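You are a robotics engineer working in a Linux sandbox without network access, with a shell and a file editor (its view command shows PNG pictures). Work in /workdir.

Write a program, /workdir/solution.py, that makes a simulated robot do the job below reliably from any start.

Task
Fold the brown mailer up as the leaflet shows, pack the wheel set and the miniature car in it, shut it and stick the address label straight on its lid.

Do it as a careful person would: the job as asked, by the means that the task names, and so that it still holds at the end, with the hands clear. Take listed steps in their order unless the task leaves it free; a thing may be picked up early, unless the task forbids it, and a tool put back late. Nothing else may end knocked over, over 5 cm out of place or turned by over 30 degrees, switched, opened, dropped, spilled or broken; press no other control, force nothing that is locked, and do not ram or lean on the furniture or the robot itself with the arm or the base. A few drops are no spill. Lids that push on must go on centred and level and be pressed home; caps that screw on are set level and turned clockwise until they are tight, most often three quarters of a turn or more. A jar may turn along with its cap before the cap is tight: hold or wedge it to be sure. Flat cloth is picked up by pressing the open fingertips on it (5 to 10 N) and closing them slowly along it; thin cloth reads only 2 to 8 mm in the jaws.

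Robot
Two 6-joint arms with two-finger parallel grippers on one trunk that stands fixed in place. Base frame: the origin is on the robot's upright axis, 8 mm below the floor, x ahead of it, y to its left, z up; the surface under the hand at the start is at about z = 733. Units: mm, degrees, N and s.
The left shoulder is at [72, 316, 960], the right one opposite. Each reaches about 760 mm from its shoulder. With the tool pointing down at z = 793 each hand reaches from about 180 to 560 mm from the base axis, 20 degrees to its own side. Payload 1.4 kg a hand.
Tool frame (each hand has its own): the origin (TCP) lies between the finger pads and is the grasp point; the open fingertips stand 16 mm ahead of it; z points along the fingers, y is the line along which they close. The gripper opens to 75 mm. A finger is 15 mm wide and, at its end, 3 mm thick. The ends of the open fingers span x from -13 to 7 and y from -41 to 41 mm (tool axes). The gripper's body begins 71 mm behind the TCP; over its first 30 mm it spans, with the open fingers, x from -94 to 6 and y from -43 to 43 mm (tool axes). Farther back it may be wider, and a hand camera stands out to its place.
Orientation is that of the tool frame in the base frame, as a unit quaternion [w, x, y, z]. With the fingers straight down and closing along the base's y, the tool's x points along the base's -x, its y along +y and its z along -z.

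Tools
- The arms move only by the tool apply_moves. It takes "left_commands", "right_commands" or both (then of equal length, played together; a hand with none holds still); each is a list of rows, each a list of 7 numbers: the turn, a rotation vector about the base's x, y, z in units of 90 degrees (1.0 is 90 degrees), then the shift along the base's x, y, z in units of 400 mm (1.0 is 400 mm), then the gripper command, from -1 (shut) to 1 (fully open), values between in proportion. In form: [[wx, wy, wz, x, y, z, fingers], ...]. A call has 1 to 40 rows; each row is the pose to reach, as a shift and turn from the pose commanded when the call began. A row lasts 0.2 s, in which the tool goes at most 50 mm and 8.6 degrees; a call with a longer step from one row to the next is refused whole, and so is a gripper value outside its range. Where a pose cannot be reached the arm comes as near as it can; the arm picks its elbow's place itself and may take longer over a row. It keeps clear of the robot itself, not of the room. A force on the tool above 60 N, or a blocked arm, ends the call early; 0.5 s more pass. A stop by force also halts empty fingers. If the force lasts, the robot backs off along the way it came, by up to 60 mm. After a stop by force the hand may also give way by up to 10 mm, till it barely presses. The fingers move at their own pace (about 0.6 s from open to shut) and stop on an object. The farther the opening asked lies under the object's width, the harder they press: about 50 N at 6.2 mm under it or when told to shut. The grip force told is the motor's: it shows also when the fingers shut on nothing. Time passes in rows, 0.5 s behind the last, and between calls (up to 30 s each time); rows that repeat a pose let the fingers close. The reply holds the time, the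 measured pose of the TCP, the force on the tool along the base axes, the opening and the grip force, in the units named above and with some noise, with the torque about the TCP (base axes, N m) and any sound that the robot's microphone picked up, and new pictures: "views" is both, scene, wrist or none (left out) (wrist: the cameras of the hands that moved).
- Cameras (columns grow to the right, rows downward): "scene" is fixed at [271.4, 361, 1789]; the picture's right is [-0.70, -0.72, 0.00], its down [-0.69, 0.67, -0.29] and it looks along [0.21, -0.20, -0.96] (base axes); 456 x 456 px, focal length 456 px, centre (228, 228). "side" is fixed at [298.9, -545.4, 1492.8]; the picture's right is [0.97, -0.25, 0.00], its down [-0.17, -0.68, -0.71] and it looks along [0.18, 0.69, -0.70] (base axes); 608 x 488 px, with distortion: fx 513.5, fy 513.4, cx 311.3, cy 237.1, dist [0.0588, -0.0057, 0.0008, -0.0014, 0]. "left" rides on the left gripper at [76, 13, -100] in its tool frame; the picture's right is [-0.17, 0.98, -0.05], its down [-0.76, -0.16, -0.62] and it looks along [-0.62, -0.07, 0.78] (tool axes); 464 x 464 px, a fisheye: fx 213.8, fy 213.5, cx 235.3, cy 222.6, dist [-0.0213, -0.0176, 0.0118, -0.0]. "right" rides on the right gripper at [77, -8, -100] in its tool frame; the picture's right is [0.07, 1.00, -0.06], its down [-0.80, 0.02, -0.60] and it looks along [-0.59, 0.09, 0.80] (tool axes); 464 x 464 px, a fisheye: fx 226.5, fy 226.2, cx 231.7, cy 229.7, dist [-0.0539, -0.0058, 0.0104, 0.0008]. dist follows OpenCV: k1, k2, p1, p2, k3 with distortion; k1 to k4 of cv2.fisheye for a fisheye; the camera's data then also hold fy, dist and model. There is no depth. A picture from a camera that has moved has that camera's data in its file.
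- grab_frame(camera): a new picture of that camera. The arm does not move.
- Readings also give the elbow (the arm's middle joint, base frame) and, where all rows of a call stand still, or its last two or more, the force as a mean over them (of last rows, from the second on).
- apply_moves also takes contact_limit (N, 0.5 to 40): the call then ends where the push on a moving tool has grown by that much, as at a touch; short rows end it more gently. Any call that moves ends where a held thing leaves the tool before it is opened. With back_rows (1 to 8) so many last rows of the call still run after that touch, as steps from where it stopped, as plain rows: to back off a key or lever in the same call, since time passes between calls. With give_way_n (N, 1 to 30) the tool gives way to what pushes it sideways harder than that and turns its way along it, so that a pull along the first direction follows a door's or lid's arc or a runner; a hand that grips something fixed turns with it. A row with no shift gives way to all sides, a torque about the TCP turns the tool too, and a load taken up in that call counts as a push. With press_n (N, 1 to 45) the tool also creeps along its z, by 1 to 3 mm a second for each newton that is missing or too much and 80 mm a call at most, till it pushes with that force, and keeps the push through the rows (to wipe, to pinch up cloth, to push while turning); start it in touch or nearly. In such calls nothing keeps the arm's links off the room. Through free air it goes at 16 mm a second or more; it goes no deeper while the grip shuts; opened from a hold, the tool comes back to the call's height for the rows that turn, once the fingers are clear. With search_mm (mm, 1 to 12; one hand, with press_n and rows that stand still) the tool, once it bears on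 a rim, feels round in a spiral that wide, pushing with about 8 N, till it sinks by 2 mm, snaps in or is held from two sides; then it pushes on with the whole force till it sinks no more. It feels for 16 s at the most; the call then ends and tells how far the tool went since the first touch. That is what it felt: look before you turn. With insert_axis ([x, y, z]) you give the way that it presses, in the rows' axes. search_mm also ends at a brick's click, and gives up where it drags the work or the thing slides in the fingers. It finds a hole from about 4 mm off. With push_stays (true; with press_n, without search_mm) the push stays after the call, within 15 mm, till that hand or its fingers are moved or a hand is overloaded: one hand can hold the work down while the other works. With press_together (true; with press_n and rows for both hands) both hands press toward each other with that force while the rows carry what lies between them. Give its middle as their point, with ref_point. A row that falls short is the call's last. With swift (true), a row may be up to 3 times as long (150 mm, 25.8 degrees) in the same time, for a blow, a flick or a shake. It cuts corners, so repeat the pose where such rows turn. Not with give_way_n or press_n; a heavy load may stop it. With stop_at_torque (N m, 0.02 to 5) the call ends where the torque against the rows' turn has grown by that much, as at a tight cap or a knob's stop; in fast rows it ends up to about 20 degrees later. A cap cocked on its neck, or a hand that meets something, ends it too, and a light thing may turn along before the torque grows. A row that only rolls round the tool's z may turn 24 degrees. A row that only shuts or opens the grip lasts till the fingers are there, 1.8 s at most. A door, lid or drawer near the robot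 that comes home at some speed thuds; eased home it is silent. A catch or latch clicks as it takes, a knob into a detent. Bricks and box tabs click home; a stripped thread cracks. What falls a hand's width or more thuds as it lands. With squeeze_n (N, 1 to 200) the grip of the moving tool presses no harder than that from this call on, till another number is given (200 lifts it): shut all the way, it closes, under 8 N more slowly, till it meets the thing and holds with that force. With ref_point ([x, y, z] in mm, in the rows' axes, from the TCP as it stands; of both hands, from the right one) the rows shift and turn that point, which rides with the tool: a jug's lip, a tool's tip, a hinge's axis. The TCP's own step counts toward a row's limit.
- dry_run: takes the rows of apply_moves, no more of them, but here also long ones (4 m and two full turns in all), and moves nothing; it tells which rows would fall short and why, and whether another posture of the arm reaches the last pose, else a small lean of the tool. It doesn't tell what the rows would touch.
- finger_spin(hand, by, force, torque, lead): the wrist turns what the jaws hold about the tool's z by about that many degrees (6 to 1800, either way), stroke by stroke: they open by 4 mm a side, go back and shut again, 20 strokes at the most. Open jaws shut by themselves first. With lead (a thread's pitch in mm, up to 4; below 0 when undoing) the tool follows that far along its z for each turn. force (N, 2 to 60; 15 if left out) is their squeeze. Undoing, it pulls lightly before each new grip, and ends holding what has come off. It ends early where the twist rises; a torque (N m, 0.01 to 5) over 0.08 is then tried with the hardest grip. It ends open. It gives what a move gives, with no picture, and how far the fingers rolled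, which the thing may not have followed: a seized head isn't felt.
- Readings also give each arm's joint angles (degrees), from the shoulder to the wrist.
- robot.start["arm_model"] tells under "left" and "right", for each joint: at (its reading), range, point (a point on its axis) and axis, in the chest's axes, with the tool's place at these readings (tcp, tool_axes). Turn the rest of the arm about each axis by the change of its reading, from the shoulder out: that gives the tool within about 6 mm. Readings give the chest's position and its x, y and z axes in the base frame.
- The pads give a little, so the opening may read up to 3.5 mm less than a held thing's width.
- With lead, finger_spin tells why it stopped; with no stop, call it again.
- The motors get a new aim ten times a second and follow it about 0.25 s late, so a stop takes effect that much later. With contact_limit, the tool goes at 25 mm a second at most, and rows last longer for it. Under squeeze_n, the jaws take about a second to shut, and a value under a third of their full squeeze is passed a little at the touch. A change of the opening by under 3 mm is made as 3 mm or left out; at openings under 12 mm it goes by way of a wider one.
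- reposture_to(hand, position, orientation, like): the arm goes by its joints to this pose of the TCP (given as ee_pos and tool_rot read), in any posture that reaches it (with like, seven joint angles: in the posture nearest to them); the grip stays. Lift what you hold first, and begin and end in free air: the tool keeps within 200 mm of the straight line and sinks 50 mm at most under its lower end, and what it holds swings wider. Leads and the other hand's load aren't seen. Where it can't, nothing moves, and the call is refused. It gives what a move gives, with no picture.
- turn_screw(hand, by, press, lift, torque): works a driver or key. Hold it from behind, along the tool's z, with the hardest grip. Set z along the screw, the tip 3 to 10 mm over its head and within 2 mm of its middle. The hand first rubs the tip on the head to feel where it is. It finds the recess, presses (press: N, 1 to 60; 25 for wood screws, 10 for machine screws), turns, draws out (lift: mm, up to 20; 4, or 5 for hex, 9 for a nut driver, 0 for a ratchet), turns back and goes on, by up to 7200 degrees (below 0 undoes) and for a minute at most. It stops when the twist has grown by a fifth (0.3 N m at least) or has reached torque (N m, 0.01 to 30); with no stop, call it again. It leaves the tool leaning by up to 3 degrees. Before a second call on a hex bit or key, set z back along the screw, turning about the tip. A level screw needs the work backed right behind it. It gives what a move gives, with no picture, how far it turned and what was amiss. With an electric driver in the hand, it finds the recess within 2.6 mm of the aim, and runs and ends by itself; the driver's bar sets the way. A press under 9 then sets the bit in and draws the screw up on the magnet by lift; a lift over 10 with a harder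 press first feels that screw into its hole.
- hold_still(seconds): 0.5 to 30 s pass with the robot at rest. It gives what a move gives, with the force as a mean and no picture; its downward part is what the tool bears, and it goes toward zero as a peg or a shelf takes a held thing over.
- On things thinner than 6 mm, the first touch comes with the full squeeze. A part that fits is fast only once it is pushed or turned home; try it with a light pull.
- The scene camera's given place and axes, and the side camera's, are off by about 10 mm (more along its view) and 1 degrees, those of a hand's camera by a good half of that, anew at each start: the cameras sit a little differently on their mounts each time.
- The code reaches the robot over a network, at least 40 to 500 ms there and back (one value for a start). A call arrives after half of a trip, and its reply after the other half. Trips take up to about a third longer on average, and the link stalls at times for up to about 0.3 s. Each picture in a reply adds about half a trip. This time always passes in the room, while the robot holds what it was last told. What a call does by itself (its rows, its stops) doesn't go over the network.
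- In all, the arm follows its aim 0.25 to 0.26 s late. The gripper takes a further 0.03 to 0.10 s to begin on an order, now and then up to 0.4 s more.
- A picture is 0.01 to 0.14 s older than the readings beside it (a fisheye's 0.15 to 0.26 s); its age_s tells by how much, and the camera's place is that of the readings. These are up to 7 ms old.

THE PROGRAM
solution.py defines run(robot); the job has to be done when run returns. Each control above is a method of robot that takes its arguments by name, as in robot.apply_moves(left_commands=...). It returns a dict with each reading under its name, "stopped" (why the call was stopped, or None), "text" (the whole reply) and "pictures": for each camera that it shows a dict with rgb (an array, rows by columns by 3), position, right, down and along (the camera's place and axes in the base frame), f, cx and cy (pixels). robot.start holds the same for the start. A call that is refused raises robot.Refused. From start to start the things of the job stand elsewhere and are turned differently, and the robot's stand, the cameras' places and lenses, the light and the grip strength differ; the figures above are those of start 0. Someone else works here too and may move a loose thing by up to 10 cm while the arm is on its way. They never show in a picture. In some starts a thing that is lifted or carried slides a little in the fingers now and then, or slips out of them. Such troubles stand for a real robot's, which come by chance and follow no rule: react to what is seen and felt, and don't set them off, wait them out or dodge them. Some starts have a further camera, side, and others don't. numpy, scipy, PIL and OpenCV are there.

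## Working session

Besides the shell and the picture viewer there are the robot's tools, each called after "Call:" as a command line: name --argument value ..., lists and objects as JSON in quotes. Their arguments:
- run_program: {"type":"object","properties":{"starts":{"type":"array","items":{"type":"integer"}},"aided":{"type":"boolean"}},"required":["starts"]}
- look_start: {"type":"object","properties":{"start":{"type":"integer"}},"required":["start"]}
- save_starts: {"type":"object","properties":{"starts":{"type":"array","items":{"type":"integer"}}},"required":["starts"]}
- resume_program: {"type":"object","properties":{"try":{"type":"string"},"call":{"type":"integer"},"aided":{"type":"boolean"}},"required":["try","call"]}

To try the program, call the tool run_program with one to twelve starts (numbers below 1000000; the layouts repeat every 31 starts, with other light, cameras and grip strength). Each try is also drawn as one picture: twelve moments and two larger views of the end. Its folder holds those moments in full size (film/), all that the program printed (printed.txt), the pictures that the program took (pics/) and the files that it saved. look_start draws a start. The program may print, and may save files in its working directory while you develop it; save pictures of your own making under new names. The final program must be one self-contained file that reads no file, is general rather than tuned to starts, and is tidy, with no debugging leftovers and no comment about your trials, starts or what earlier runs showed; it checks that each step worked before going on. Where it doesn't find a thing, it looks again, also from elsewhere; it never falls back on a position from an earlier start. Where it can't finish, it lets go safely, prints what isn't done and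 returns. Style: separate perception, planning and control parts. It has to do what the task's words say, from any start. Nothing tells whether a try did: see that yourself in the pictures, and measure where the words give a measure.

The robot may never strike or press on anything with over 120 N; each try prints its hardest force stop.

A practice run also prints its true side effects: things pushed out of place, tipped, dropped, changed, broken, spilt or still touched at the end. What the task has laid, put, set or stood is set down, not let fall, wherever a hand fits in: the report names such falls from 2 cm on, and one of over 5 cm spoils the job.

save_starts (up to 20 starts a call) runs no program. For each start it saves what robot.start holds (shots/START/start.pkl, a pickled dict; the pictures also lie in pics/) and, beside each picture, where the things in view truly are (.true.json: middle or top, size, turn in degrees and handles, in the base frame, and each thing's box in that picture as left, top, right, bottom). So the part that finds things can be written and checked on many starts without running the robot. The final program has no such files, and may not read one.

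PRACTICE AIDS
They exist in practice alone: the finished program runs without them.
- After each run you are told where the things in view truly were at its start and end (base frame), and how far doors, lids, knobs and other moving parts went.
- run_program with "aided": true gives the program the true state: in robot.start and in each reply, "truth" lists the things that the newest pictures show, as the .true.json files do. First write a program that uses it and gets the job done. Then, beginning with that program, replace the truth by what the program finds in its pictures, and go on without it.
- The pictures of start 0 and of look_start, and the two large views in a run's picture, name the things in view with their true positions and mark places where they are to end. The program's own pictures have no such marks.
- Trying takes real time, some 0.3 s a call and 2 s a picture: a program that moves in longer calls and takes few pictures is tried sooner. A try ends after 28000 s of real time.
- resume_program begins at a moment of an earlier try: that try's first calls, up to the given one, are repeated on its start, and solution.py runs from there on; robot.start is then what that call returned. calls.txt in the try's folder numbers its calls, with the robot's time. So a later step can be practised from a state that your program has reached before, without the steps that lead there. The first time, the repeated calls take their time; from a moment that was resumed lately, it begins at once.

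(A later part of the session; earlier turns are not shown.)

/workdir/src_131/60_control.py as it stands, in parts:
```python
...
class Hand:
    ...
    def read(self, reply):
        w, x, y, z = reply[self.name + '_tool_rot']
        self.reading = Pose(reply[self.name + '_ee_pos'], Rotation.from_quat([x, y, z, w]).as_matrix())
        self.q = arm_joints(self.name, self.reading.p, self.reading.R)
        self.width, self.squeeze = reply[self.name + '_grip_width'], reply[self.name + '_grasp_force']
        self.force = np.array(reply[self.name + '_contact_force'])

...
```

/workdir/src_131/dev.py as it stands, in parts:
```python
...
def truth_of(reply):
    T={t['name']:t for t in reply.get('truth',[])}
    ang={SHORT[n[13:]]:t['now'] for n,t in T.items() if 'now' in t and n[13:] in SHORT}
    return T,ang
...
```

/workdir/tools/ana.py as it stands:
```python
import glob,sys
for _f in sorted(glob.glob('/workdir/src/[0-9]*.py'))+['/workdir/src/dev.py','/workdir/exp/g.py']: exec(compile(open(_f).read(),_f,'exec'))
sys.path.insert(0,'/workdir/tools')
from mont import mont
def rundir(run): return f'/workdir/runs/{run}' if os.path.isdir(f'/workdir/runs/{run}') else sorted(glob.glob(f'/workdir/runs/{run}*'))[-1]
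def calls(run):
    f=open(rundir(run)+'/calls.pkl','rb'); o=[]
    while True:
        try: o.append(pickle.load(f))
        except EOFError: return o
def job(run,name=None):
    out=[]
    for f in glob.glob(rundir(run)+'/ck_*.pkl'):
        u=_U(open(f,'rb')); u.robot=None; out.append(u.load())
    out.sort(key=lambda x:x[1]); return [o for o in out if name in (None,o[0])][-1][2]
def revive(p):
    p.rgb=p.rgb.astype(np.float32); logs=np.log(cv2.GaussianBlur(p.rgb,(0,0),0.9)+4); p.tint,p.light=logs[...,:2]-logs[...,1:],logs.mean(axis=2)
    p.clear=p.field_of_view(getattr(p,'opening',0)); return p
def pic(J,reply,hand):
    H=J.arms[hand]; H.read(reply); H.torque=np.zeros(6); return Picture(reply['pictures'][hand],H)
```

```bash
cd /workdir && sed -n 330,660p src/70_job.py
```

```text
    def is_at(self, station, lenience):
        """Whether the mailer stands about as well as at a station."""
        load, goal = self.loads[station], self.stations[station]
        goal.p[2] = self.table_height
        return (np.all(self.mailer.pose.gap(goal) < vec(15, 4) * lenience)
                or load.cost(self.mailer.pose, self.table) < load.cost(goal, self.table) + 2 * lenience)

    def slide_blank(self):
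        lenience = 1.0
        for _ in self.tries('the flat mailer could not be slid into place', 12):
            if self.is_at('long walls', lenience):
                break
            lenience += 0.5 * self.is_at('long walls', 3)
            strokes = plan_strokes(self.mailer.pose, self.stations['long walls'], self.table)
            self.clear_the_way([pose for _, route in strokes for pose in route])
            with self.guarded():
                self.stroke(*strokes[0])
            self.inspect(HANDS, BALANCE_POINT)
        self.clear_the_way([self.mailer.pose])
        self.calibrate(WORKING_VIEWS, 210)

    def stroke(self, cage, route):
        """The fingertips feel for the table and then barely press on it, so that they slide freely."""
        def both(speed, *stops, **options):
            paths = {hand: [cage.step(hand, pose, felt[hand] + w, *more) for pose, w, *more in stops] for hand in HANDS}
            return self.arms.move(paths, speed, **options)

        def feel():
            return {hand: np.clip(self.arms[hand].tip.p[2] - self.table_height, -8, 6) for hand in HANDS}

        def strayed(pose):
            return np.any(self.mailer.pose.gap(pose) > vec(25, 12))

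        self.inspect(HANDS, BALANCE_POINT)
        if strayed(route[0]):
            return
        pose, felt = self.mailer.pose, dict.fromkeys(HANDS, 0.0)
        both(FAST, (pose, 100, 10), (pose, 30, 10))
        both(SLOW, (pose, 0, 10), (pose, -4, 10, 3), rest=2)
        felt = feel()
        both(CREEP, (pose, -4, 10), (pose, -4, 0), rest=1)
        for start in range(1, len(route), 5):
            poses, felt = route[start:start + 5], feel()
            reply, pose = both(SLOW, *[(pose, -4, 0) for pose in poses], rest=2, views='wrist'), poses[-1]
            fit = self.fit([self.picture(hand, reply) for hand in HANDS], Mailer(pose), {})
            self.mailer = fit.mailer if fit.good else Mailer(pose)
            if strayed(pose) or not fit.good:
                break
        both(SLOW, (pose, 2, 3), (pose, 20, 5))
        both(FAST, (pose, 120, 10))

    def prise_up(self, hand, panel, name, target, hold=None):
        for attempt in self.tries('the %s could not be bent up' % name, 7):
            if self.mailer.angles.get(name, 0) > 8:
                return
            with self.guarded():
                if hold:
                    self.take_hold(hold)
                self.inspect([hand], target)
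                self.play(prise(hand, panel, attempt))
            self.inspect([hand], target, {name: 16}, spread=16)

    def prise_edges(self):
        for hand, panel, target in ((LEFT, 'flap', (0, 150, 0)), (RIGHT, 'front', (0, -40, 0))):
            self.retire(OTHER[hand])
            self.prise_up(hand, panel, panel, target)

    def fold_back_wall(self):
        self.play([beside_long_wall(LEFT)])
        for attempt in self.tries('the back wall does not stay up', 4):
            with self.guarded():
                if self.mailer.angles.get('back', 0) < 55:
                    self.take_hold(HOLD_FOR_LID)
                    self.inspect([LEFT], (0, 150, 0))
                    self.play(take_flap())
                    if self.arms[LEFT].width < CARD / 4:
                        raise Mishap('the fingers missed the flap')
                    self.play(swing_lid())
                    self.release_hold(12)
                self.take_hold(HOLD_FOR_BACK_WALL)
                self.play(set_back_wall(1 + 0.3 * attempt))
                self.release_hold()
            angle = self.inspect(HANDS, (0, 50, 40), {'back': 88, 'lid': 0, 'flap': -10, 'left back ear': -25, 'right back ear': -25})['back']
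            self.play([beside_long_wall(LEFT)])
            if angle > 85 - attempt:
                return

    def fold_front_wall(self):
        self.play([beside_long_wall(RIGHT)])
        for attempt in self.tries('the front wall does not stay up', 4):
            with self.guarded():
                self.take_hold(HOLD_FOR_FRONT_WALL)
                self.play(set_front_wall(1 + 0.3 * attempt))
            if self.inspect([RIGHT], (0, -110, 20), {'front': 88, 'left front ear': -25, 'right front ear': -25})['front'] > 85 - attempt:
                return

    def bring_to(self, station, lenience=1.0):
        """Slides the box by its front wall; tells whether that was needed."""
        goal = self.stations[station]
        for attempt in self.tries('the mailer could not be moved into place', 5):
            if self.is_at(station, lenience + attempt / 3):
                return attempt > 0
            with self.guarded():
                self.release_hold()
                self.retire(RIGHT)
                if self.mailer.angles.get('flap', 0) > 30:
                    self.play([beside_end(LEFT)])
                self.take_hold(GRIP_FOR_TURNING)
                held = GRIP_FOR_TURNING[-1].steps[-1]
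                self.arms.move({LEFT: [held.within(pose) for pose in plan_turn(self.mailer, goal, self.table)]}, BRISK, rest=1)
                self.mailer = Mailer(goal, self.mailer.angles)
                self.release_hold()
            self.inspect(HANDS, (0, 0, 30))

    def fold_ears(self, hand, station):
        """The edge of the end wall is lifted first, while the ears still leave room for that."""
        hold, target = HOLD_BY_FLAT_END[OTHER[hand]], (60 * END[hand], 0, 20)
        self.release_hold()
        self.bring_to(station)
        self.play([beside_end(hand)])
        self.prise_up(hand, 'inner', hand + ' inner', (100 * END[hand], 0, 10), hold)
        for _ in self.tries('the %s ears do not stay in' % hand, 4):
            loose = [wall for wall in ('back', 'front') if self.mailer.angles['%s %s ear' % (hand, wall)] < 60]
            if not loose:
                return
            self.bring_to(station, 3)
            with self.guarded():
                self.take_hold(hold)
                for wall in loose:
                    self.play(fold_ear(hand, wall))
            self.inspect([hand], target, {'%s %s ear' % (hand, wall): 95 for wall in loose}, spread=10)

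    def fold_right_ears(self):
        self.fold_ears(RIGHT, 'right ears')

    def fold_left_ears(self):
        self.fold_ears(LEFT, LEFT)
        self.take_hold(HOLD_BY_FLAT_END[RIGHT])
        self.play(draw_walls_in(LEFT) + [beside_end(LEFT)])

    def roll_left_wall(self):
        self.lock_end_wall(LEFT, HOLD_FOR_ROLLING)

    def roll_right_wall(self):
        self.release_hold()
        self.bring_to(RIGHT)
        self.play([beside_end(RIGHT)])
        self.lock_end_wall(RIGHT, HOLD_BY_LEFT_WALL)

    def lock_end_wall(self, hand, hold):
        panels = [hand + ' ' + panel for panel in ('outer', 'top', 'inner')]
        for _ in self.tries('the %s end wall does not lock' % hand, 4):
            if self.mailer.angles.get(panels[0], 0) > 80:
                return
            self.bring_to(hand, 3)
            self.arms.sounds, lying = '', self.mailer.angles.get(panels[0], 0) < 25
            with self.guarded():
                self.take_hold(hold)
                self.inspect([hand], (100 * END[hand], 0, 10), {panels[2]: 16} if lying else None, spread=16)
                if lying:
                    self.prise_up(hand, 'inner', panels[2], (100 * END[hand], 0, 10), hold)
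                self.play(roll_end_wall(hand, lying))
                self.press_tabs_home(hand)
                self.play(leave_end_wall(hand))
            if 'click' in self.arms.sounds:
                self.mailer = self.mailer.folded(dict.fromkeys(held_by_tabs(hand), 89.5))
                self.inspect([hand], (70 * END[hand], 0, 20))
            else:
                self.inspect([hand], (100 * END[hand], 0, 20), dict(zip(panels, (52, 36, 68))), 20)

    def press_tabs_home(self, hand):
        for force in (42, 46, 50, 50):
            self.play(squeeze_end_wall(hand))
            for up in range(2, 15, 2):
                if self.arms[hand].width > 10.2:
                    self.play(ease_end_wall(hand, up))
            if self.arms[hand].squeeze > 14:
                self.play(loosen_on_end_wall(hand))
            self.play(press_end_wall(hand, force) + square_end_wall(hand))
            if 'click' in self.arms.sounds:
                return

    def pack(self):
        self.release_hold()
        self.bring_to('packing')
        self.retire(RIGHT)
        for _ in self.tries('the goods could not be packed', 8):
            self.inspect([LEFT], (-20, 0, 20))
            if self.bring_to('packing', 3):
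                self.retire(RIGHT)
            picture, = self.look({LEFT: self.mailer.pose @ pointing((55, -15, 135), -X, (-10, -12))})
            seen = {name: find_inside(name, picture, self.palettes[LEFT], self.mailer) for name in PACKING_PLACES}
            outside = [name for name, u in seen.items() if u is None]
            self.play([beside_end(LEFT)])
            if not outside:
                return
            self.goods = {name: self.goods[name] for name in outside if name in self.goods}
            usual = PACKING_PLACES[outside[0]]
            self.pack_good(outside[0], -usual if any(u and u * usual > 0 for u in seen.values()) else usual)

    def pack_good(self, name, u):
        grasp, box = self.pick_up(name), self.mailer.pose
        if not grasp.fits_box:
            return self.park(name, grasp, self.swept())
        inside = packing_pose(u, grasp)
        with self.guarded():
            self.carry(grasp, [box @ pose for pose in way_into_box(box.inverse() @ grasp.pose, inside)], box @ inside)

    def crease_lid(self):
        """Bends the tuck flap and the wings about square to the upright lid."""
        bent = {'lid': 0, 'flap': int(self.mailer.angles['flap'])}
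        for _ in self.tries('the flap and the wings do not stay bent', 8):
            angles = self.inspect(HANDS, (0, 0, 60), bent)
            slack = [hand for hand in HANDS if angles.get(hand + ' wing', 0) < 80]
            if angles['flap'] < 45:
                hand, moves, bent = LEFT, crease_flap(self.mailer.lid_lean, angles['flap']), {'lid': 0, 'flap': 65}
            elif slack:
                hand, moves, bent = slack[0], crease_wing(slack[0]), {'lid': 0, slack[0] + ' wing': 92}
            else:
                return
            self.bring_to('packing', 3)
            with self.guarded():
                self.play([beside_end(hand), beside_end(OTHER[hand])])
                self.take_hold(HOLD_BY_FRONT_WALL[OTHER[hand]])
                self.play(moves)
                self.release_hold()

    def shut(self):
        """A lid that is ajar is pressed down again; one that has sprung half open is raised and tucked in anew."""
        for attempt in self.tries('the lid does not stay shut', 5):
            with self.guarded():
                if 25 < self.mailer.lid_lean < 70:
                    self.work_on_lid(raise_lid(self.mailer.lid_lean, self.mailer.angles['flap']))
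                    self.crease_lid()
                if self.mailer.lid_lean < 70:
                    self.bring_to('closing')
                    self.work_on_lid(tuck_flap_in(self.mailer.lid_lean, self.mailer.angles['flap'], 119 + 2 * attempt) + press_lid())
                else:
                    self.play([beside_end(RIGHT), Move(LEFT, [Step(Pose((-15, -35, 130), OVER_LID), 56)], FAST)] + press_lid())
                self.play(leave_lid())
            self.inspect(HANDS, (0, 0, 40), {'lid': 90, 'flap': 90})
            if self.mailer.lid_lean > 87 - 3 * attempt:
                return

    def work_on_lid(self, moves):
        self.play([beside_end(hand) for hand in HANDS])
        self.take_hold(HOLD_BY_RIGHT_RIM)
        self.play(moves + LEAVE_RIGHT_RIM)
        self.release_hold(130)

    def stick_label(self):
        """Holds the label square over the lid, lays it down and pins its far end."""
        for attempt in self.tries('the label could not be taken from the feeder', 4):
            feeder_empty = (attempt or not self.pinch) and not self.peel_label()
            self.inspect([LEFT], (0, 0, 40))
            self.play(BESIDE_LABEL)
            if self.square_label(self.mailer.pose @ LABEL_PLACE) or feeder_empty:
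                break
        self.play(self.pinch.lay() + PIN_LABEL, self.mailer.pose @ LABEL_PLACE)

    def peel_label(self):
        """Takes the label from the feeder, with a last look from close by; tells whether it was still there."""
        self.retire(LEFT)
        label = self.locate_label()
        if label:
            pinch = plan_pinch(self.arms[RIGHT].errors, label, [self.mailer.pose @ LABEL_PLACE])
            hover, *moves = pinch.peel()
            self.play([hover], label)
            self.play(moves, fit_label(self.picture(RIGHT), label) or label)
            self.pinch = pinch
        elif not self.pinch:
            raise Failure('there is no label on the feeder')
        return bool(label)

    def square_label(self, place):
        """Tells whether the label is in the fingers."""
        for attempt in range(4):
            self.play(self.pinch.show(), place)
            seen = self.sight_label(self.pinch.shown)
            if not seen:
                return attempt > 0
            if np.all(self.pinch.correct(seen) < (12, 1)):
                break
        return True

    def smooth_label(self):
        """A label that has stayed on the fingers is laid down again."""
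        for attempt in self.tries('the label does not stay on the lid'):
            if attempt:
                self.stick_label()
            place, pinch, self.pinch = self.mailer.pose @ LABEL_PLACE, self.pinch, None
            self.play(pinch.leave() if pinch else [], place)
            self.let_go(LEFT)
            self.retire(RIGHT)
            self.play(SMOOTH_LABEL, place)
            seen = self.sight_label(Pose())
            if seen:
                break
            self.pinch = pinch
        if abs(seen.yaw) > 4:
            raise Failure('the label lies askew on the lid')

    STEPS = {survey: 'finding the things', slide_blank: 'laying the flat mailer out', prise_edges: 'lifting its edges',
             fold_back_wall: 'the back wall', fold_front_wall: 'the front wall', fold_right_ears: 'the right ears',
             fold_left_ears: 'the left ears', roll_left_wall: 'the left end wall', roll_right_wall: 'the right end wall',
             pack: 'packing the goods', crease_lid: 'bending the flap and the wings', shut: 'shutting the lid',
             stick_label: 'sticking the label on', smooth_label: 'smoothing the label down straight'}

    def do(self, step):
        for _ in self.tries('the arms were stopped again and again'):
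            with self.guarded():
                return step(self)


def run(robot):
    job = Job(robot)
    undone = dict(Job.STEPS)
    try:
        for step in Job.STEPS:
            job.do(step)
            del undone[step]
    except Exception as error:
        print('Stopped: %s. Not done: %s.' % (error, ', '.join(undone.values())))
    job.come_clear()
```

```bash
cd /workdir && cat src/56_stations.py; cat tools/tc.py tools/sk.py; cat src/35_things.py
```

```text
# =====================================================================================================
# Planning: where on the table each part of the work is done, and how the flat blank gets there
# =====================================================================================================

FLAT_OUTLINE = np.vstack(Mailer(Pose()).rims())
WALLS_UP = {'front': 90, 'back': 90}
BALANCE_POINT = vec(0, 55, 0)


class Workload:
    """What a series of moves asks of the mailer's place: reach, free room, and table under it."""

    LANES = vec(-100, -20, 60, 140, 220)

    def __init__(self, moves, shapes, x, y, yaw):
        self.usual = level_pose(x, y, USUAL_TABLE_HEIGHT, yaw)
        self.tcps = [{hand: self.poses(hand, moves, level_pose(x, lane, USUAL_TABLE_HEIGHT, yaw)) for hand in HANDS} for lane in self.LANES]
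        steps = [step for move in moves for step in move.steps]
        hull = np.vstack([step.pose @ np.vstack([gripper_hull(step.grip or 0), CAMERA_HULL]) for step in steps]
                         + [rim for angles in shapes for rim in Mailer(Pose(), angles).rims()])
        self.hull = 10 * np.unique(np.round(hull / 10), axis=0)
        self.feet = np.array([step.pose @ (0, side * (step.grip or 0) / 2, 0) for step in steps for side in (-1, 1)
                              if step.pose.p[2] < 10 and step.push[2] < -1] + [(u, v, 0) for u in (-70, 70) for v in (-50, 50)])

    @staticmethod
    def poses(hand, moves, place):
        """Where the TCP will be, and where it has to be sent for the soft arm to give each push."""
        def led(step):
            q = arm_joints(hand, step.pose @ -TCP_TO_TIP, step.pose.R)
            torques = push_torques(hand, q, step.pose @ step.contact, step.push)
            return place.inverse() @ arm_chain(hand, q + torques * (JOINT_GIVE + 1 / JOINT_STIFFNESS))[0]

        steps = [step for move in moves if move.hand == hand and move.options['speed'] < FAST for step in move.steps]
        tcps = [step.pose @ Pose(-TCP_TO_TIP) for step in steps] + [led(step.within(place)) for step in steps if step.push.any()]
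        return np.array([tcp.p for tcp in tcps]), np.array([tcp.R for tcp in tcps])

    def cost(self, pose, table):
        tcps = self.tcps[np.argmin(np.abs(self.LANES - pose.p[1]))]
        left = np.vstack([reserves(hand, pose @ p, pose.R @ R) for hand, (p, R) in tcps.items()])
        short = np.maximum(7 - left.min(axis=1), 0)
        distance, angle = self.usual.gap(pose)
        lacks = (21 - table.clearance(pose @ self.hull).min(), 20 - table.margin(pose @ self.feet).min(), 8 - 3 * left[:, -1].min())
        return 0.3 * short.max() + 3 * short.mean() + toll(lacks) + (distance / 80) ** 2 + (angle / 12) ** 2


def toll(lacks):
    return sum(np.maximum(lack / 5, 0) ** 2 for lack in lacks)


def workloads(pinch):
    rolled = {hand: dict.fromkeys(held_by_tabs(hand), 90) for hand in HANDS}

    def ears(hand):
        return GRIP_FOR_TURNING + HOLD_BY_FLAT_END[OTHER[hand]] + prise(hand, 'inner') + fold_ear(hand, 'back') + fold_ear(hand, 'front')

    def end_wall(hand):
        return roll_end_wall(hand, True) + square_end_wall(hand) + press_end_wall(hand, 44)

    walls = (prise(LEFT, 'flap') + prise(RIGHT, 'front') + HOLD_FOR_LID + take_flap() + swing_lid() + set_back_wall(1)
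             + HOLD_FOR_FRONT_WALL + set_front_wall(1) + GRIP_FOR_TURNING)
    packing = [packing_pose(u, Grasp(Block(Pose(), (75, 50, 20)), 0, PACKING_LEAN)) for u in PACKING_PLACES.values()]
    packing = ([Move(LEFT, packing)] + crease_flap(0, 0)
               + [move for hand in HANDS for move in HOLD_BY_FRONT_WALL[hand] + crease_wing(hand)])
    label = [Move(move.hand, [step.within(LABEL_PLACE) for step in move.steps]) for move in pinch.lay() + PIN_LABEL + pinch.leave()[:2]]
    box = {**rolled[LEFT], **rolled[RIGHT]}
    return {'long walls': Workload(walls, [{}], 400, 0, CROSSWISE),
            'right ears': Workload(ears(RIGHT), [WALLS_UP], 420, 20, FACING),
            LEFT: Workload(ears(LEFT) + draw_walls_in(LEFT) + HOLD_FOR_ROLLING + end_wall(LEFT), [WALLS_UP], 420, 0, FACING),
            RIGHT: Workload(HOLD_BY_LEFT_WALL + end_wall(RIGHT), [rolled[LEFT]], 420, 20, FACING),
            'packing': Workload(packing, [box], 420, 20, FACING),
            'closing': Workload(GRIP_FOR_TURNING + HOLD_BY_RIGHT_RIM + tuck_flap_in(0, 65) + press_lid() + label, [box], 440, 20, FACING)}


def plan_stations(loads, table):
    """A pose of the mailer for each workload; one that follows another keeps its pose unless a shift pays."""
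    places = list(product(range(380, 511, 10), range(-120, 221, 20), range(-20, 31, 10)))
    poses = {name: [level_pose(x, y, table.pose.p[2], load.usual.yaw + skew) for x, y, skew in places] for name, load in loads.items()}
    costs = {name: np.array([load.cost(pose, table) for pose in poses[name]]) for name, load in loads.items()}
    first, *later = loads
    groupings = [np.split(np.array(later, object), 1 + np.flatnonzero(shifts)) for shifts in product((0, 1), repeat=len(later) - 1)]
    best = min(groupings, key=lambda groups: sum(3 + sum(costs[name] for name in group).min() for group in groups))
    return {name: poses[name][np.argmin(sum(costs[member] for member in group))] for group in [[first]] + best for name in group}


class Cage:
    """Two facing nooks of the flat blank; with a fingertip in each, it has to follow the hands."""

    def __init__(self, left, right, risk):
        self.nooks, self.risk = {LEFT: left, RIGHT: right}, risk

    @staticmethod
    def stance(hand, tips):
        """For fingertips at these places: the way to the shoulder, the camera's side, and the lean toward the shoulder.

        The hand leans no more than its reach asks for, since a fingertip that is pushed ahead digs into the table.
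        """
        homeward = (arm_foot(hand) - tips) * (1, 1, 0)
        return unit(homeward), SIDE[hand] * np.cross(unit(homeward), Z), np.interp(np.linalg.norm(homeward, axis=-1), [450, 650], [-10, 40])

    def step(self, hand, blank, w, gap=1.0, down=0.0):
        """The fingertip's edge stays level where the hand leans, or it would ride up onto the card."""
        nook = self.nooks[hand]
        homeward, outward, lean = self.stance(hand, blank @ nook)
        axes = pointing(Z, outward, lean * homeward).R
        tip = nook + np.sign(nook) * (gap + np.abs(blank.R.T @ axes) @ (7, 2.4, 0)) + w * Z
        return Step(Pose(blank @ tip, axes), 0, -down * Z)

    def tolls(self, placed, table):
        """By how much the hands lack reach, room or table under them, for each pose of the blank."""
        lacks, arms = [], []
        for hand, nook in self.nooks.items():
            tips = placed(nook + 12 * np.sign(nook))
            homeward, _, lean = self.stance(hand, tips)
            reach = np.linalg.norm((tips - arm_foot(hand))[..., :2], axis=-1)
            lacks += [(reach - 560) / 20, reach - 640, 240 - reach, 245 - tips[..., 0], 24 - table.margin(tips), 35 - table.clearance(tips)]
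            lacks += [15 - table.clearance(tips + (1.2 * lean[..., None] + side) * homeward) for side in (-66, 66)]
            arms.append([tips + share * (arm_foot(hand) - tips) * (1, 1, 0) for share in (0, 0.2, 0.4)])
        lacks.append((235 - np.min([np.linalg.norm(left - right, axis=-1) for left, right in product(*arms)], axis=0)) / 2)
        return self.risk + toll(lacks)


def cages():
    ear_and_wall, ear_and_wing, wing_and_flap = vec(135, HALF_DEPTH, 0), vec(102, 115, 0), vec(WING_HINGE, 210, 0)
    return [Cage(*(nook * (end, 1, 1), ear_and_wall * (-end, -1, 1))[::order], risk)
            for nook, risk in ((ear_and_wall, 0), (wing_and_flap, 1), (ear_and_wing, 1)) for end in (-1, 1) for order in (1, -1)]


def plan_strokes(start, goal, table):
    """Cages, each with a stretch of poses, that slide the flat blank to its goal past the feeder and without tipping it.

    A stretch has two steps or more, since the play in a cage may swallow a single one.
    """
    new_grip, all_cages = 12.0, cages()
    dx, dy, turned = np.meshgrid(np.arange(-200, 241, 20), np.arange(-320, 341, 20), np.arange(0, 360, 6), indexing='ij')
    x, y, yaw = goal.p[0] + dx, goal.p[1] + dy, goal.yaw + turned

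    def placed(point):
        spots = x + 1j * y + np.exp(1j * np.radians(yaw)) * complex(*point[:2])
        return np.stack([spots.real, spots.imag, np.full(x.shape, start.p[2])], axis=-1)

    room = np.min([table.clearance(placed(point)) for point in FLAT_OUTLINE if np.hypot(*point[:2]) > 110], axis=0)
    tolls = 1 + np.hypot(dx, dy) / 300 + toll([20 - room, 60 - table.margin(placed(BALANCE_POINT))])
    tolls = np.array([tolls + cage.tolls(placed, table) for cage in all_cages])
    there = (dx == 0) & (dy == 0) & (turned == 0)
    to_go = np.where(there, tolls, np.inf)
    for _ in range(90):
        to_go = np.minimum(to_go, tolls + minimum_filter(np.minimum(to_go, to_go.min(axis=0) + tolls + new_grip), (1, 3, 3, 3),
                                                         mode=3 * ['nearest'] + ['wrap']))
    cell = np.unravel_index(np.argmin(np.hypot(x - start.p[0], y - start.p[1]) + np.abs(wrap(yaw - start.yaw))), x.shape)
    strokes, pose = [], start
    while not there[cell]:
        cage, poses = np.argmin([costs[cell] for costs in to_go]), [pose]
        onward = np.minimum(to_go[cage], to_go.min(axis=0) + tolls[cage] + new_grip)
        while (len(poses) < 3 or onward[cell] == to_go[cage][cell]) and not there[cell]:
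            near = np.ravel_multi_index(np.add(cell, list(product((0, -1, 1), repeat=3))).T, x.shape, ('clip', 'clip', 'wrap'))
            cell = np.unravel_index(near[np.argmin(onward.flat[near])], x.shape)
            pose = level_pose(x[cell], y[cell], start.p[2], yaw[cell])
            poses.append(pose)
        strokes.append((all_cages[cage], poses))
    return strokes


def plan_turn(mailer, goal, table):
    """Poses that lead the box to a goal, by a detour if that keeps its flaps off the feeder and the leaflet."""
    outline = np.vstack(Mailer(Pose(), mailer.angles).rims())

    def route(bulge, turned):
        via = Pose(mailer.pose.toward(goal, 0.5).p + bulge, mailer.pose.toward(goal, turned).R)
        return [start.toward(end, share) for start, end in ((mailer.pose, via), (via, goal)) for share in np.arange(1, 9) / 8]

    def cost(bulge, turned):
        lacks = [(30 - table.clearance(pose @ outline).min(), 70 - table.margin(pose.p), 370 - pose.p[0]) for pose in route(bulge, turned)]
        return toll(np.ravel(lacks)) + np.linalg.norm(bulge) / 20 + 4 * abs(turned - 0.5)

    detours = [(vec(x, y, 0), turned) for x in range(-60, 41, 20) for y in range(-90, 151, 30) for turned in (0.25, 0.5, 0.75, 1)]
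    return route(*min(detours, key=lambda detour: cost(*detour)))


def behind_the_lid(box):
    """Places that the left arm can't get to past the upright lid."""
    lid = box @ np.linspace((-205, HALF_DEPTH, 0), (125, HALF_DEPTH, 0), 30)
    return np.vstack([lid + share * (lid - arm_foot(LEFT)) * (1, 1, 0) for share in np.linspace(0, 1, 35)])


def plan_parking(arm, good, others, swept, table, grasp=None):
    """The nearest free place where a good can be set down and taken up again, with its length toward the left shoulder."""
    spots = level_grid(level_pose(450, 300, table.pose.p[2], 0), 250, 450, 10).reshape(-1, 3)
    homeward = (arm_foot(LEFT) - spots) * (1, 1, 0)
    reach, along = np.linalg.norm(homeward, axis=1), unit(homeward)
    outline = spots + [x * along + y * np.cross(Z, along) for x, y in list(product((-1, 0, 1), repeat=2)) * good.size[:2] / 2]
    room = np.min([*swept.query(outline[..., :2])[0] - 20, *table.margin(outline) - 15, table.clearance(spots) - 70, 610 - reach, reach - 290]
                  + [other.distance(spots) - 80 for other in others], axis=0)
    order = np.argsort(0.03 * np.linalg.norm(spots - good.pose.p, axis=1) - np.minimum(room, 15))
    places = (level_pose(*spots[index], bearing(along[index])) for index in order)
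    holds = [option.hold for option in (grasp, Grasp(good, 0, PACKING_LEAN)) if option]
    return Block(next(place for place in places if min(arm.reserves(place @ hold).min() for hold in holds) > JOINT_RESERVE + 2), good.size)
exec(open('/workdir/tools/ana.py').read())
C=calls(sys.argv[1]); a,b=map(int,sys.argv[2:4]); J=job(os.environ.get("JOB",sys.argv[1])); off=int(os.environ.get('OFF',0)); last=''
for n in range(a,b+1):
    name,kw,r=C[n-off]
    if 'left_ee_pos' not in r: continue
    T,ang=truth_of(r); box=J.W@true_box(r) if 'brown mailer' in T else box; s=''
    for h in HANDS:
        H=J.arms[h]; H.read(r); H.torque*=0
        if h+'_commands' in kw or os.environ.get('BOTH'): s+=' %s%s F%s w%.0f'%(h[0].upper() if h+'_commands' in kw else h[0],(box.inverse()@H.tip.p).round().astype(int),(-box.R.T@H.force).round().astype(int),H.width)
    t=truth_line(r).split(); print(n,s,*[x for x in t if x not in last]); last=t
exec(open('/workdir/tools/ana.py').read())
run=sys.argv[1]; J=job(run,'survey'); C=calls(run); last=None
for n,(name,kw,r) in enumerate(C):
    if 'brown mailer' in truth_of(r)[0]:
        b=J.W@true_box(r)
        if last is None or b.gap(last)[0]>3 or b.gap(last)[1]>1.5: print(n,b.p[:2].round(),'%.0f'%b.yaw,end='; '); last=b
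print()
for start in (J.mailer.pose,last):
    for cage,route in plan_strokes(start,J.stations['long walls'],J.table):
        print(cage.nooks[LEFT][:2],cage.nooks[RIGHT][:2],*['(%d,%d,%.0f:%.0f)'%(*p.p[:2],p.yaw,J.table.clearance(p@FLAT_OUTLINE).min()) for p in route])
    print()


# =====================================================================================================
# Models: the other things on the table
# =====================================================================================================

WHEEL_SET, CAR = 'wheel set', 'miniature car'
FEEDER_SIZE, LABEL_SIZE, LABEL_ON_FEEDER = vec(120, 118, 75), vec(54, 80), vec(0, -43, 75)
GOODS_HEIGHT, USUAL_TABLE_HEIGHT = 19.0, 727.0


class Block:
    """A box-shaped thing; its pose is that of the middle of its foot."""

    def __init__(self, pose, size):
        self.pose, self.size = pose, np.array(size, float)

    def distance(self, points):
        return box_distance(self.pose.inverse() @ points, self.size * (0.5, 0.5, 1))

    def footprint(self):
        return level_grid(self.pose, *self.size[:2] / 2, self.size[1] / 4).reshape(-1, 3)


class Table:
    """The free part of the table; its origin lies at the near left corner, with x toward the leaflet."""

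    def __init__(self, pose, depth, feeder):
        self.pose, self.depth, self.feeder = pose, depth, feeder

    @property
    def crate(self):
        """The wire crate beyond the left edge stands higher than the table."""
        return Block(self.pose @ Pose((0, 345, 0)), (2000, 600, 90))

    def margin(self, points):
        """How far points lie inside the near and the left edge."""
        local = self.pose.inverse() @ points
        return np.minimum(local[..., 0], -local[..., 1])

    def clearance(self, points):
        """How far points are from the feeder and the leaflet; the label, which comes off at a touch, counts as larger than it is."""
        label = box_distance(self.feeder.pose.inverse() @ points - LABEL_ON_FEEDER, (*LABEL_SIZE / 2, 0)) - 8
        return np.min([label, self.feeder.distance(points), self.depth - (self.pose.inverse() @ points)[..., 0]], axis=0)
```

```bash
cd /workdir && python3 tools/tc.py 132_start227 405 495 | cut -c1-220
```

```text
405  R[ 83 -28 107] F[-1  2 -2] w0 box [418, 100, 716] -91 t0 B=90 F=91 flap=64 lW=94 rbe=90 rfe=90 rO=90 rT=90 rI=89 rW=94
406  R[ 82 -28  75] F[ 0  2 -1] w0
407  R[ 83 -28  60] F[ -3   1 -19] w0
408  L[-13  44 214] F[0 5 2] w59
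409  L[-13  24 150] F[ 0  0 -2] w55 lid=7 flap=101 lT=90
410  L[-13   9 138] F[ 0 -2 -2] w51 lid=15 flap=104
411  L[-14   1 128] F[-2 -2 -4] w41 [416, -90 lid=26 flap=115
412  L[-14  -8 118] F[-1 -2 -4] w39 lid=36 flap=118
413  L[-15 -16 108] F[-1 -1 -5] w39 lid=45
414  L[-15 -23  91] F[-1  0 -2] w36 [418, 99, lid=60 flap=122
415  L[-16 -30  79] F[ 0  1 -3] w42 R[ 81 -32  59] F[  0  -1 -20] w0 lid=70 flap=106 rT=95 rI=86
416  L[-20 -52  62] F[-1 -2 -4] w75 F=89 lid=91 flap=88 lfe=90
417  L[-20 -50  57] F[  2   2 -12] w75 lid=92
418  L[-22 -55  51] F[  2   3 -24] w75 [419,
419  R[120 -30  89] F[-1  0  3] w0 lI=89 lW=94 rT=94
420  R[121 -31  89] F[ 1 -1  1] w12
421  R[121 -31 119] F[-1  3  0] w12 lO=90
422  lbe=90
423  L[-19 -49  67] F[1 1 1] w75 [420, 98, -89 lid=86 flap=93 rW=94
424  L[-21 -49 145] F[-1  1  1] w75 rbe=90 rO=90 rI=86
425  L[-101  -72  211] F[ 0 -1 -1] w75 R[ 94 -75 213] F[ 0 -1  1] w12 lfe=90 lO=90 lI=89
426 
427  L[-98 -70 216] F[-1  0  0] w0 R[ 94 -75 213] F[0 0 2] w0
428  L[-151    2  187] F[-1  2  0] w0 R[152   2 186] F[0 2 0] w0 lbe=90 rbe=90
429  L[-408 -179  249] F[-1  1  0] w0 B=91 F=89 lid=86 flap=93 rfe=90
430  R[457  65 282] F[0 1 2] w0 lfe=90 lO=90 lI=89 lW=94
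431  R[446 102 192] F[0 2 0] w0 rbe=90 rfe=90 rO=90 rI=86 rW=94
432  R[431  90 125] F[0 0 0] w24
434  R[427  84  89] F[-1  0 -1] w24
435  R[436 101  75] F[ 0  1 -2] w24
436  R[436  96  80] F[1 0 0] w0
437  R[434  90 128] F[0 0 1] w0
438  R[433  93 170] F[ 0 -1  2] w0
439  L[-97 -58 218] F[ 0  0 -1] w0 B=91 F=89 lid=86 flap=93 lbe=90 lfe=90 lO=90 lI=89 lW=94
440  L[-229   56  190] F[ 0 -3  0] w0
441  R[  0 -19 128] F[-2  1  0] w0 rfe=90 rT=94 rW=94
443  L[-46  64 172] F[1 3 1] w0
444  R[ -5 -21  74] F[ 2 -1  0] w0 [419, lO=90
445  L[ 2 27 82] F[ 0  2 -1] w0
446  L[ 0 26 65] F[  1   2 -11] w0 lid=92 flap=88 lbe=90
447  R[ -5 -20  75] F[2 0 0] w8
448  R[ -4 -48  75] F[ 1 -1  0] w8 rT=94
449  R[126 -37 127] F[2 0 0] w0
450  L[ 2 26 68] F[-1 -2 -1] w0 97, lid=90 flap=90
451  L[ 2 26 95] F[0 0 0] w0 [418, lid=85 flap=94 rfe=90
452  R[ 589 -189  248] F[3 2 2] w0 lO=90
453  L[ 3 30 82] F[0 0 0] w0
454  L[ 1 31 65] F[  1   0 -11] w0 lid=92 flap=88 rbe=90
455  L[ 1 27 77] F[0 0 1] w0 lid=85 flap=94 lO=90
456  L[ 1 20 81] F[-1 -4  1] w0
457  L[ 0 19 64] F[ 0  1 -9] w0 lid=92 flap=88
458  L[ 0 17 77] F[-2 -4  0] w0 lid=85 flap=94
459  L[ 0  7 79] F[-2 -5  1] w0
460  L[-1  7 64] F[  1  -1 -12] w0 lid=92 flap=88
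461  L[-1  3 77] F[1 1 1] w0 lid=85 flap=94
462  L[ 1 -8 81] F[-1 -4  1] w0 lfe=90
463  L[-1 -8 63] F[ 0  1 -9] w0 lid=92 flap=88
464  L[ -1 -11  78] F[1 2 1] w0 lid=85 flap=94
465  L[ -1 -21  81] F[-1 -2  0] w0
466  L[ -1 -21  63] F[ 0  1 -9] w0 lid=92 flap=88
467  L[ -1 -24  78] F[0 1 2] w0 lid=85 flap=94
468  L[  1 -34  81] F[ 0 -2  0] w0
469  L[ -1 -35  62] F[-1 -1 -8] w0 lid=92 flap=88
470  L[  0 -36  79] F[1 0 2] w0 lid=85 flap=94
471  L[ 21 -35  83] F[2 2 0] w0 rfe=90 rO=90 rI=86
472  L[ 20 -35  62] F[ 1  1 -8] w0 lid=92 flap=88 rbe=90
473  L[ 21 -37  79] F[0 0 1] w0 lid=85 flap=94 lT=90
474  L[19 -2 82] F[2 3 1] w0 rbe=90
475  L[18  0 64] F[-1  1 -9] w0 lid=92 flap=88
476  L[17 -3 80] F[0 0 2] w0 98, lid=85 flap=94 lT=90
477  L[21 31 82] F[ 2  5 -1] w0 rbe=90
478  L[20 34 65] F[  0  -2 -11] w0 lid=92 flap=88 rfe=90
479  L[19 31 78] F[2 3 1] w0 lid=87 flap=93 lT=90
480  L[-20  35  82] F[-2 -3  0] w0 lbe=90 lfe=90 lO=90 lI=89
481  L[-22  33  65] F[  0   2 -11] w0 lid=92 flap=88
482  L[-20  31  78] F[2 3 0] w0 lid=85 flap=94
483  L[-18   0  82] F[-1 -4  0] w0
484  L[-19   0  64] F[ 0  0 -9] w0 lid=92 flap=88
485  L[-19  -1  80] F[1 1 2] w0 [417, lid=85 flap=94
486  L[-19 -32  81] F[-1 -4  1] w0
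487  L[-19 -32  62] F[  0  -1 -10] w0 lid=92 flap=88
488  L[-18 -36  81] F[-1 -2  1] w0 lid=85 flap=94
490  L[-48  66 172] F[0 3 0] w0 rT=94
491  L[-49  66 174] F[-1 -1 -1] w0 R[ 588 -190  247] F[-1 -1 -1] w0
492  L[-49  66 173] F[ 0 -2  1] w25
493  L[-51  66 249] F[0 1 2] w25
494  L[-407 -175  251] F[-3  3  2] w0
495  R[ 586 -190  247] F[0 0 0] w25
```

```bash
cd /workdir && cat tools/ana.py tools/tk.py; cat > tools/fin.py <<'E'
exec(open('/workdir/tools/ana.py').read())
import glob
for pat in sys.argv[1:]:
  for d in sorted(glob.glob('/workdir/runs/%s_*'%pat)):
    run=os.path.basename(d)
    try: C=calls(run)
    except Exception as e: continue
    A={}; mx={}; pre=None
    for name,kw,r in C:
        T,ang=truth_of(r); A.update(ang)
        for k,v in ang.items(): mx[k]=max(mx.get(k,0),v)
        if A.get('lid',0)<8 and A.get('flap',0)>30 and A.get('flap',0)<90: pre=dict(A)
    if A.get('lid',0)>60: print(run,'end',*['%s=%.1f'%(k,A.get(k,0)) for k in ('B','F','lid','flap','lW','rW','lI','rI')],'max',*['%s=%.0f'%(k,mx.get(k,0)) for k in ('lid','flap','lW','rW')],'pre',*['%s=%.0f'%(k,(pre or {}).get(k,0)) for k in ('flap','lW','rW')])
E
python3 tools/fin.py 116 118 120 124 125 126 128 129 130 131 132
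```

```text
import glob,sys
for _f in sorted(glob.glob('/workdir/src/[0-9]*.py'))+['/workdir/src/dev.py','/workdir/exp/g.py']: exec(compile(open(_f).read(),_f,'exec'))
sys.path.insert(0,'/workdir/tools')
from mont import mont
def rundir(run): return f'/workdir/runs/{run}' if os.path.isdir(f'/workdir/runs/{run}') else sorted(glob.glob(f'/workdir/runs/{run}*'))[-1]
def calls(run):
    f=open(rundir(run)+'/calls.pkl','rb'); o=[]
    while True:
        try: o.append(pickle.load(f))
        except EOFError: return o
def job(run,name=None):
    out=[]
    for f in glob.glob(rundir(run)+'/ck_*.pkl'):
        u=_U(open(f,'rb')); u.robot=None; out.append(u.load())
    out.sort(key=lambda x:x[1]); return [o for o in out if name in (None,o[0])][-1][2]
def revive(p):
    p.rgb=p.rgb.astype(np.float32); logs=np.log(cv2.GaussianBlur(p.rgb,(0,0),0.9)+4); p.tint,p.light=logs[...,:2]-logs[...,1:],logs.mean(axis=2)
    p.clear=p.field_of_view(getattr(p,'opening',0)); return p
def pic(J,reply,hand):
    H=J.arms[hand]; H.read(reply); H.torque=np.zeros(6); return Picture(reply['pictures'][hand],H)
exec(open('/workdir/tools/ana.py').read())
run=sys.argv[1]; C=calls(run); J=job(os.environ.get('JOB',run)); off=int(os.environ.get('OFF',0))
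for a,b in zip(*[iter(map(int,sys.argv[2:]))]*2):
  for n in range(a,b+1):
    name,kw,r=C[n-off]
    if 'left_ee_pos' not in r: continue
    T,ang=truth_of(r); box=J.W@true_box(r); H=J.arms[LEFT]; H.read(r); H.torque*=0; H.heading*=0
    t=box.inverse()@H.tip; lid=ang['B']+ang['lid']-90 if 'B' in ang else ang['lid']+1; fl=ang['flap']
    f=[t@(0,s*H.width/2,0) for s in (-1,1)]; f.sort(key=lambda p:p[1]); h=flap_hinge(lid)
    al=vec(0,-sin(lid+fl),cos(lid+fl)); nf=-np.cross(X,al); nl=vec(0,cos(lid),sin(lid)); dl=vec(0,sin(lid),-cos(lid))
    print(n,'t%.1f'%r['t'],'tip',t.p.round().astype(int),'w%.0f'%H.width,'lid %.0f flap %.0f'%(lid,fl),'front r%.0f d%.1f'%((f[0]-h)@al,(f[0]-h)@nf),'back r%.0f d%.1f'%((f[1]-h)@dl,(f[1]-h)@nl),'F',(-box.R.T@H.force).round(1),'sq%.0f'%H.squeeze,'W',ang.get('lW'),ang.get('rW'))
  print()
128_start220 end B=91.1 F=89.3 lid=91.5 flap=88.1 lW=93.0 rW=93.4 lI=89.4 rI=85.4 max lid=92 flap=116 lW=160 rW=161 pre flap=63 lW=93 rW=94
128_start305 end B=91.1 F=89.3 lid=91.5 flap=88.1 lW=90.2 rW=91.2 lI=90.6 rI=88.4 max lid=92 flap=116 lW=156 rW=157 pre flap=62 lW=90 rW=91
129_start304 end B=91.1 F=89.3 lid=91.5 flap=88.1 lW=93.2 rW=94.6 lI=89.2 rI=89.5 max lid=92 flap=112 lW=93 rW=95 pre flap=68 lW=93 rW=95
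130_start304 end B=91.1 F=89.3 lid=91.5 flap=88.1 lW=93.2 rW=94.6 lI=89.1 rI=89.5 max lid=92 flap=120 lW=93 rW=95 pre flap=68 lW=93 rW=95
131_start304 end B=91.1 F=89.3 lid=91.5 flap=88.1 lW=93.2 rW=94.6 lI=89.1 rI=89.4 max lid=92 flap=117 lW=93 rW=95 pre flap=61 lW=93 rW=95
132_start221 end B=91.2 F=89.2 lid=91.4 flap=88.2 lW=93.6 rW=93.4 lI=89.8 rI=87.3 max lid=92 flap=120 lW=161 rW=160 pre flap=67 lW=94 rW=94
132_start222 end B=91.2 F=89.2 lid=91.4 flap=88.2 lW=93.9 rW=95.8 lI=90.3 rI=87.1 max lid=92 flap=122 lW=162 rW=164 pre flap=66 lW=94 rW=96
132_start223 end B=91.2 F=89.2 lid=91.3 flap=88.3 lW=94.1 rW=94.6 lI=86.8 rI=86.2 max lid=92 flap=130 lW=162 rW=162 pre flap=68 lW=94 rW=95
132_start224 end B=91.2 F=89.2 lid=91.3 flap=88.3 lW=93.8 rW=93.8 lI=89.7 rI=86.4 max lid=92 flap=126 lW=163 rW=161 pre flap=66 lW=94 rW=94
132_start225 end B=91.2 F=89.2 lid=91.3 flap=88.2 lW=90.3 rW=93.0 lI=88.2 rI=85.6 max lid=92 flap=118 lW=155 rW=161 pre flap=66 lW=90 rW=93
132_start226 end B=91.2 F=89.2 lid=91.4 flap=88.2 lW=94.3 rW=95.2 lI=89.4 rI=88.6 max lid=92 flap=118 lW=162 rW=163 pre flap=67 lW=94 rW=95
132_start227 end B=91.0 F=89.3 lid=84.8 flap=94.5 lW=94.1 rW=94.2 lI=89.3 rI=85.7 max lid=92 flap=122 lW=162 rW=161 pre flap=64 lW=94 rW=94
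132_start228 end B=91.2 F=89.2 lid=91.4 flap=88.2 lW=93.8 rW=94.0 lI=90.0 rI=86.4 max lid=92 flap=126 lW=161 rW=161 pre flap=65 lW=94 rW=94
132_start229 end B=91.2 F=89.2 lid=91.4 flap=88.2 lW=93.8 rW=93.9 lI=90.0 rI=87.6 max lid=92 flap=122 lW=161 rW=161 pre flap=66 lW=94 rW=94
132_start230 end B=91.2 F=89.2 lid=91.4 flap=88.2 lW=93.6 rW=92.8 lI=87.6 rI=85.7 max lid=92 flap=126 lW=161 rW=160 pre flap=66 lW=94 rW=93
132_start305 end B=91.1 F=89.3 lid=90.4 flap=89.3 lW=91.7 rW=90.3 lI=90.6 rI=88.2 max lid=92 flap=124 lW=158 rW=155 pre flap=62 lW=92 rW=90
```

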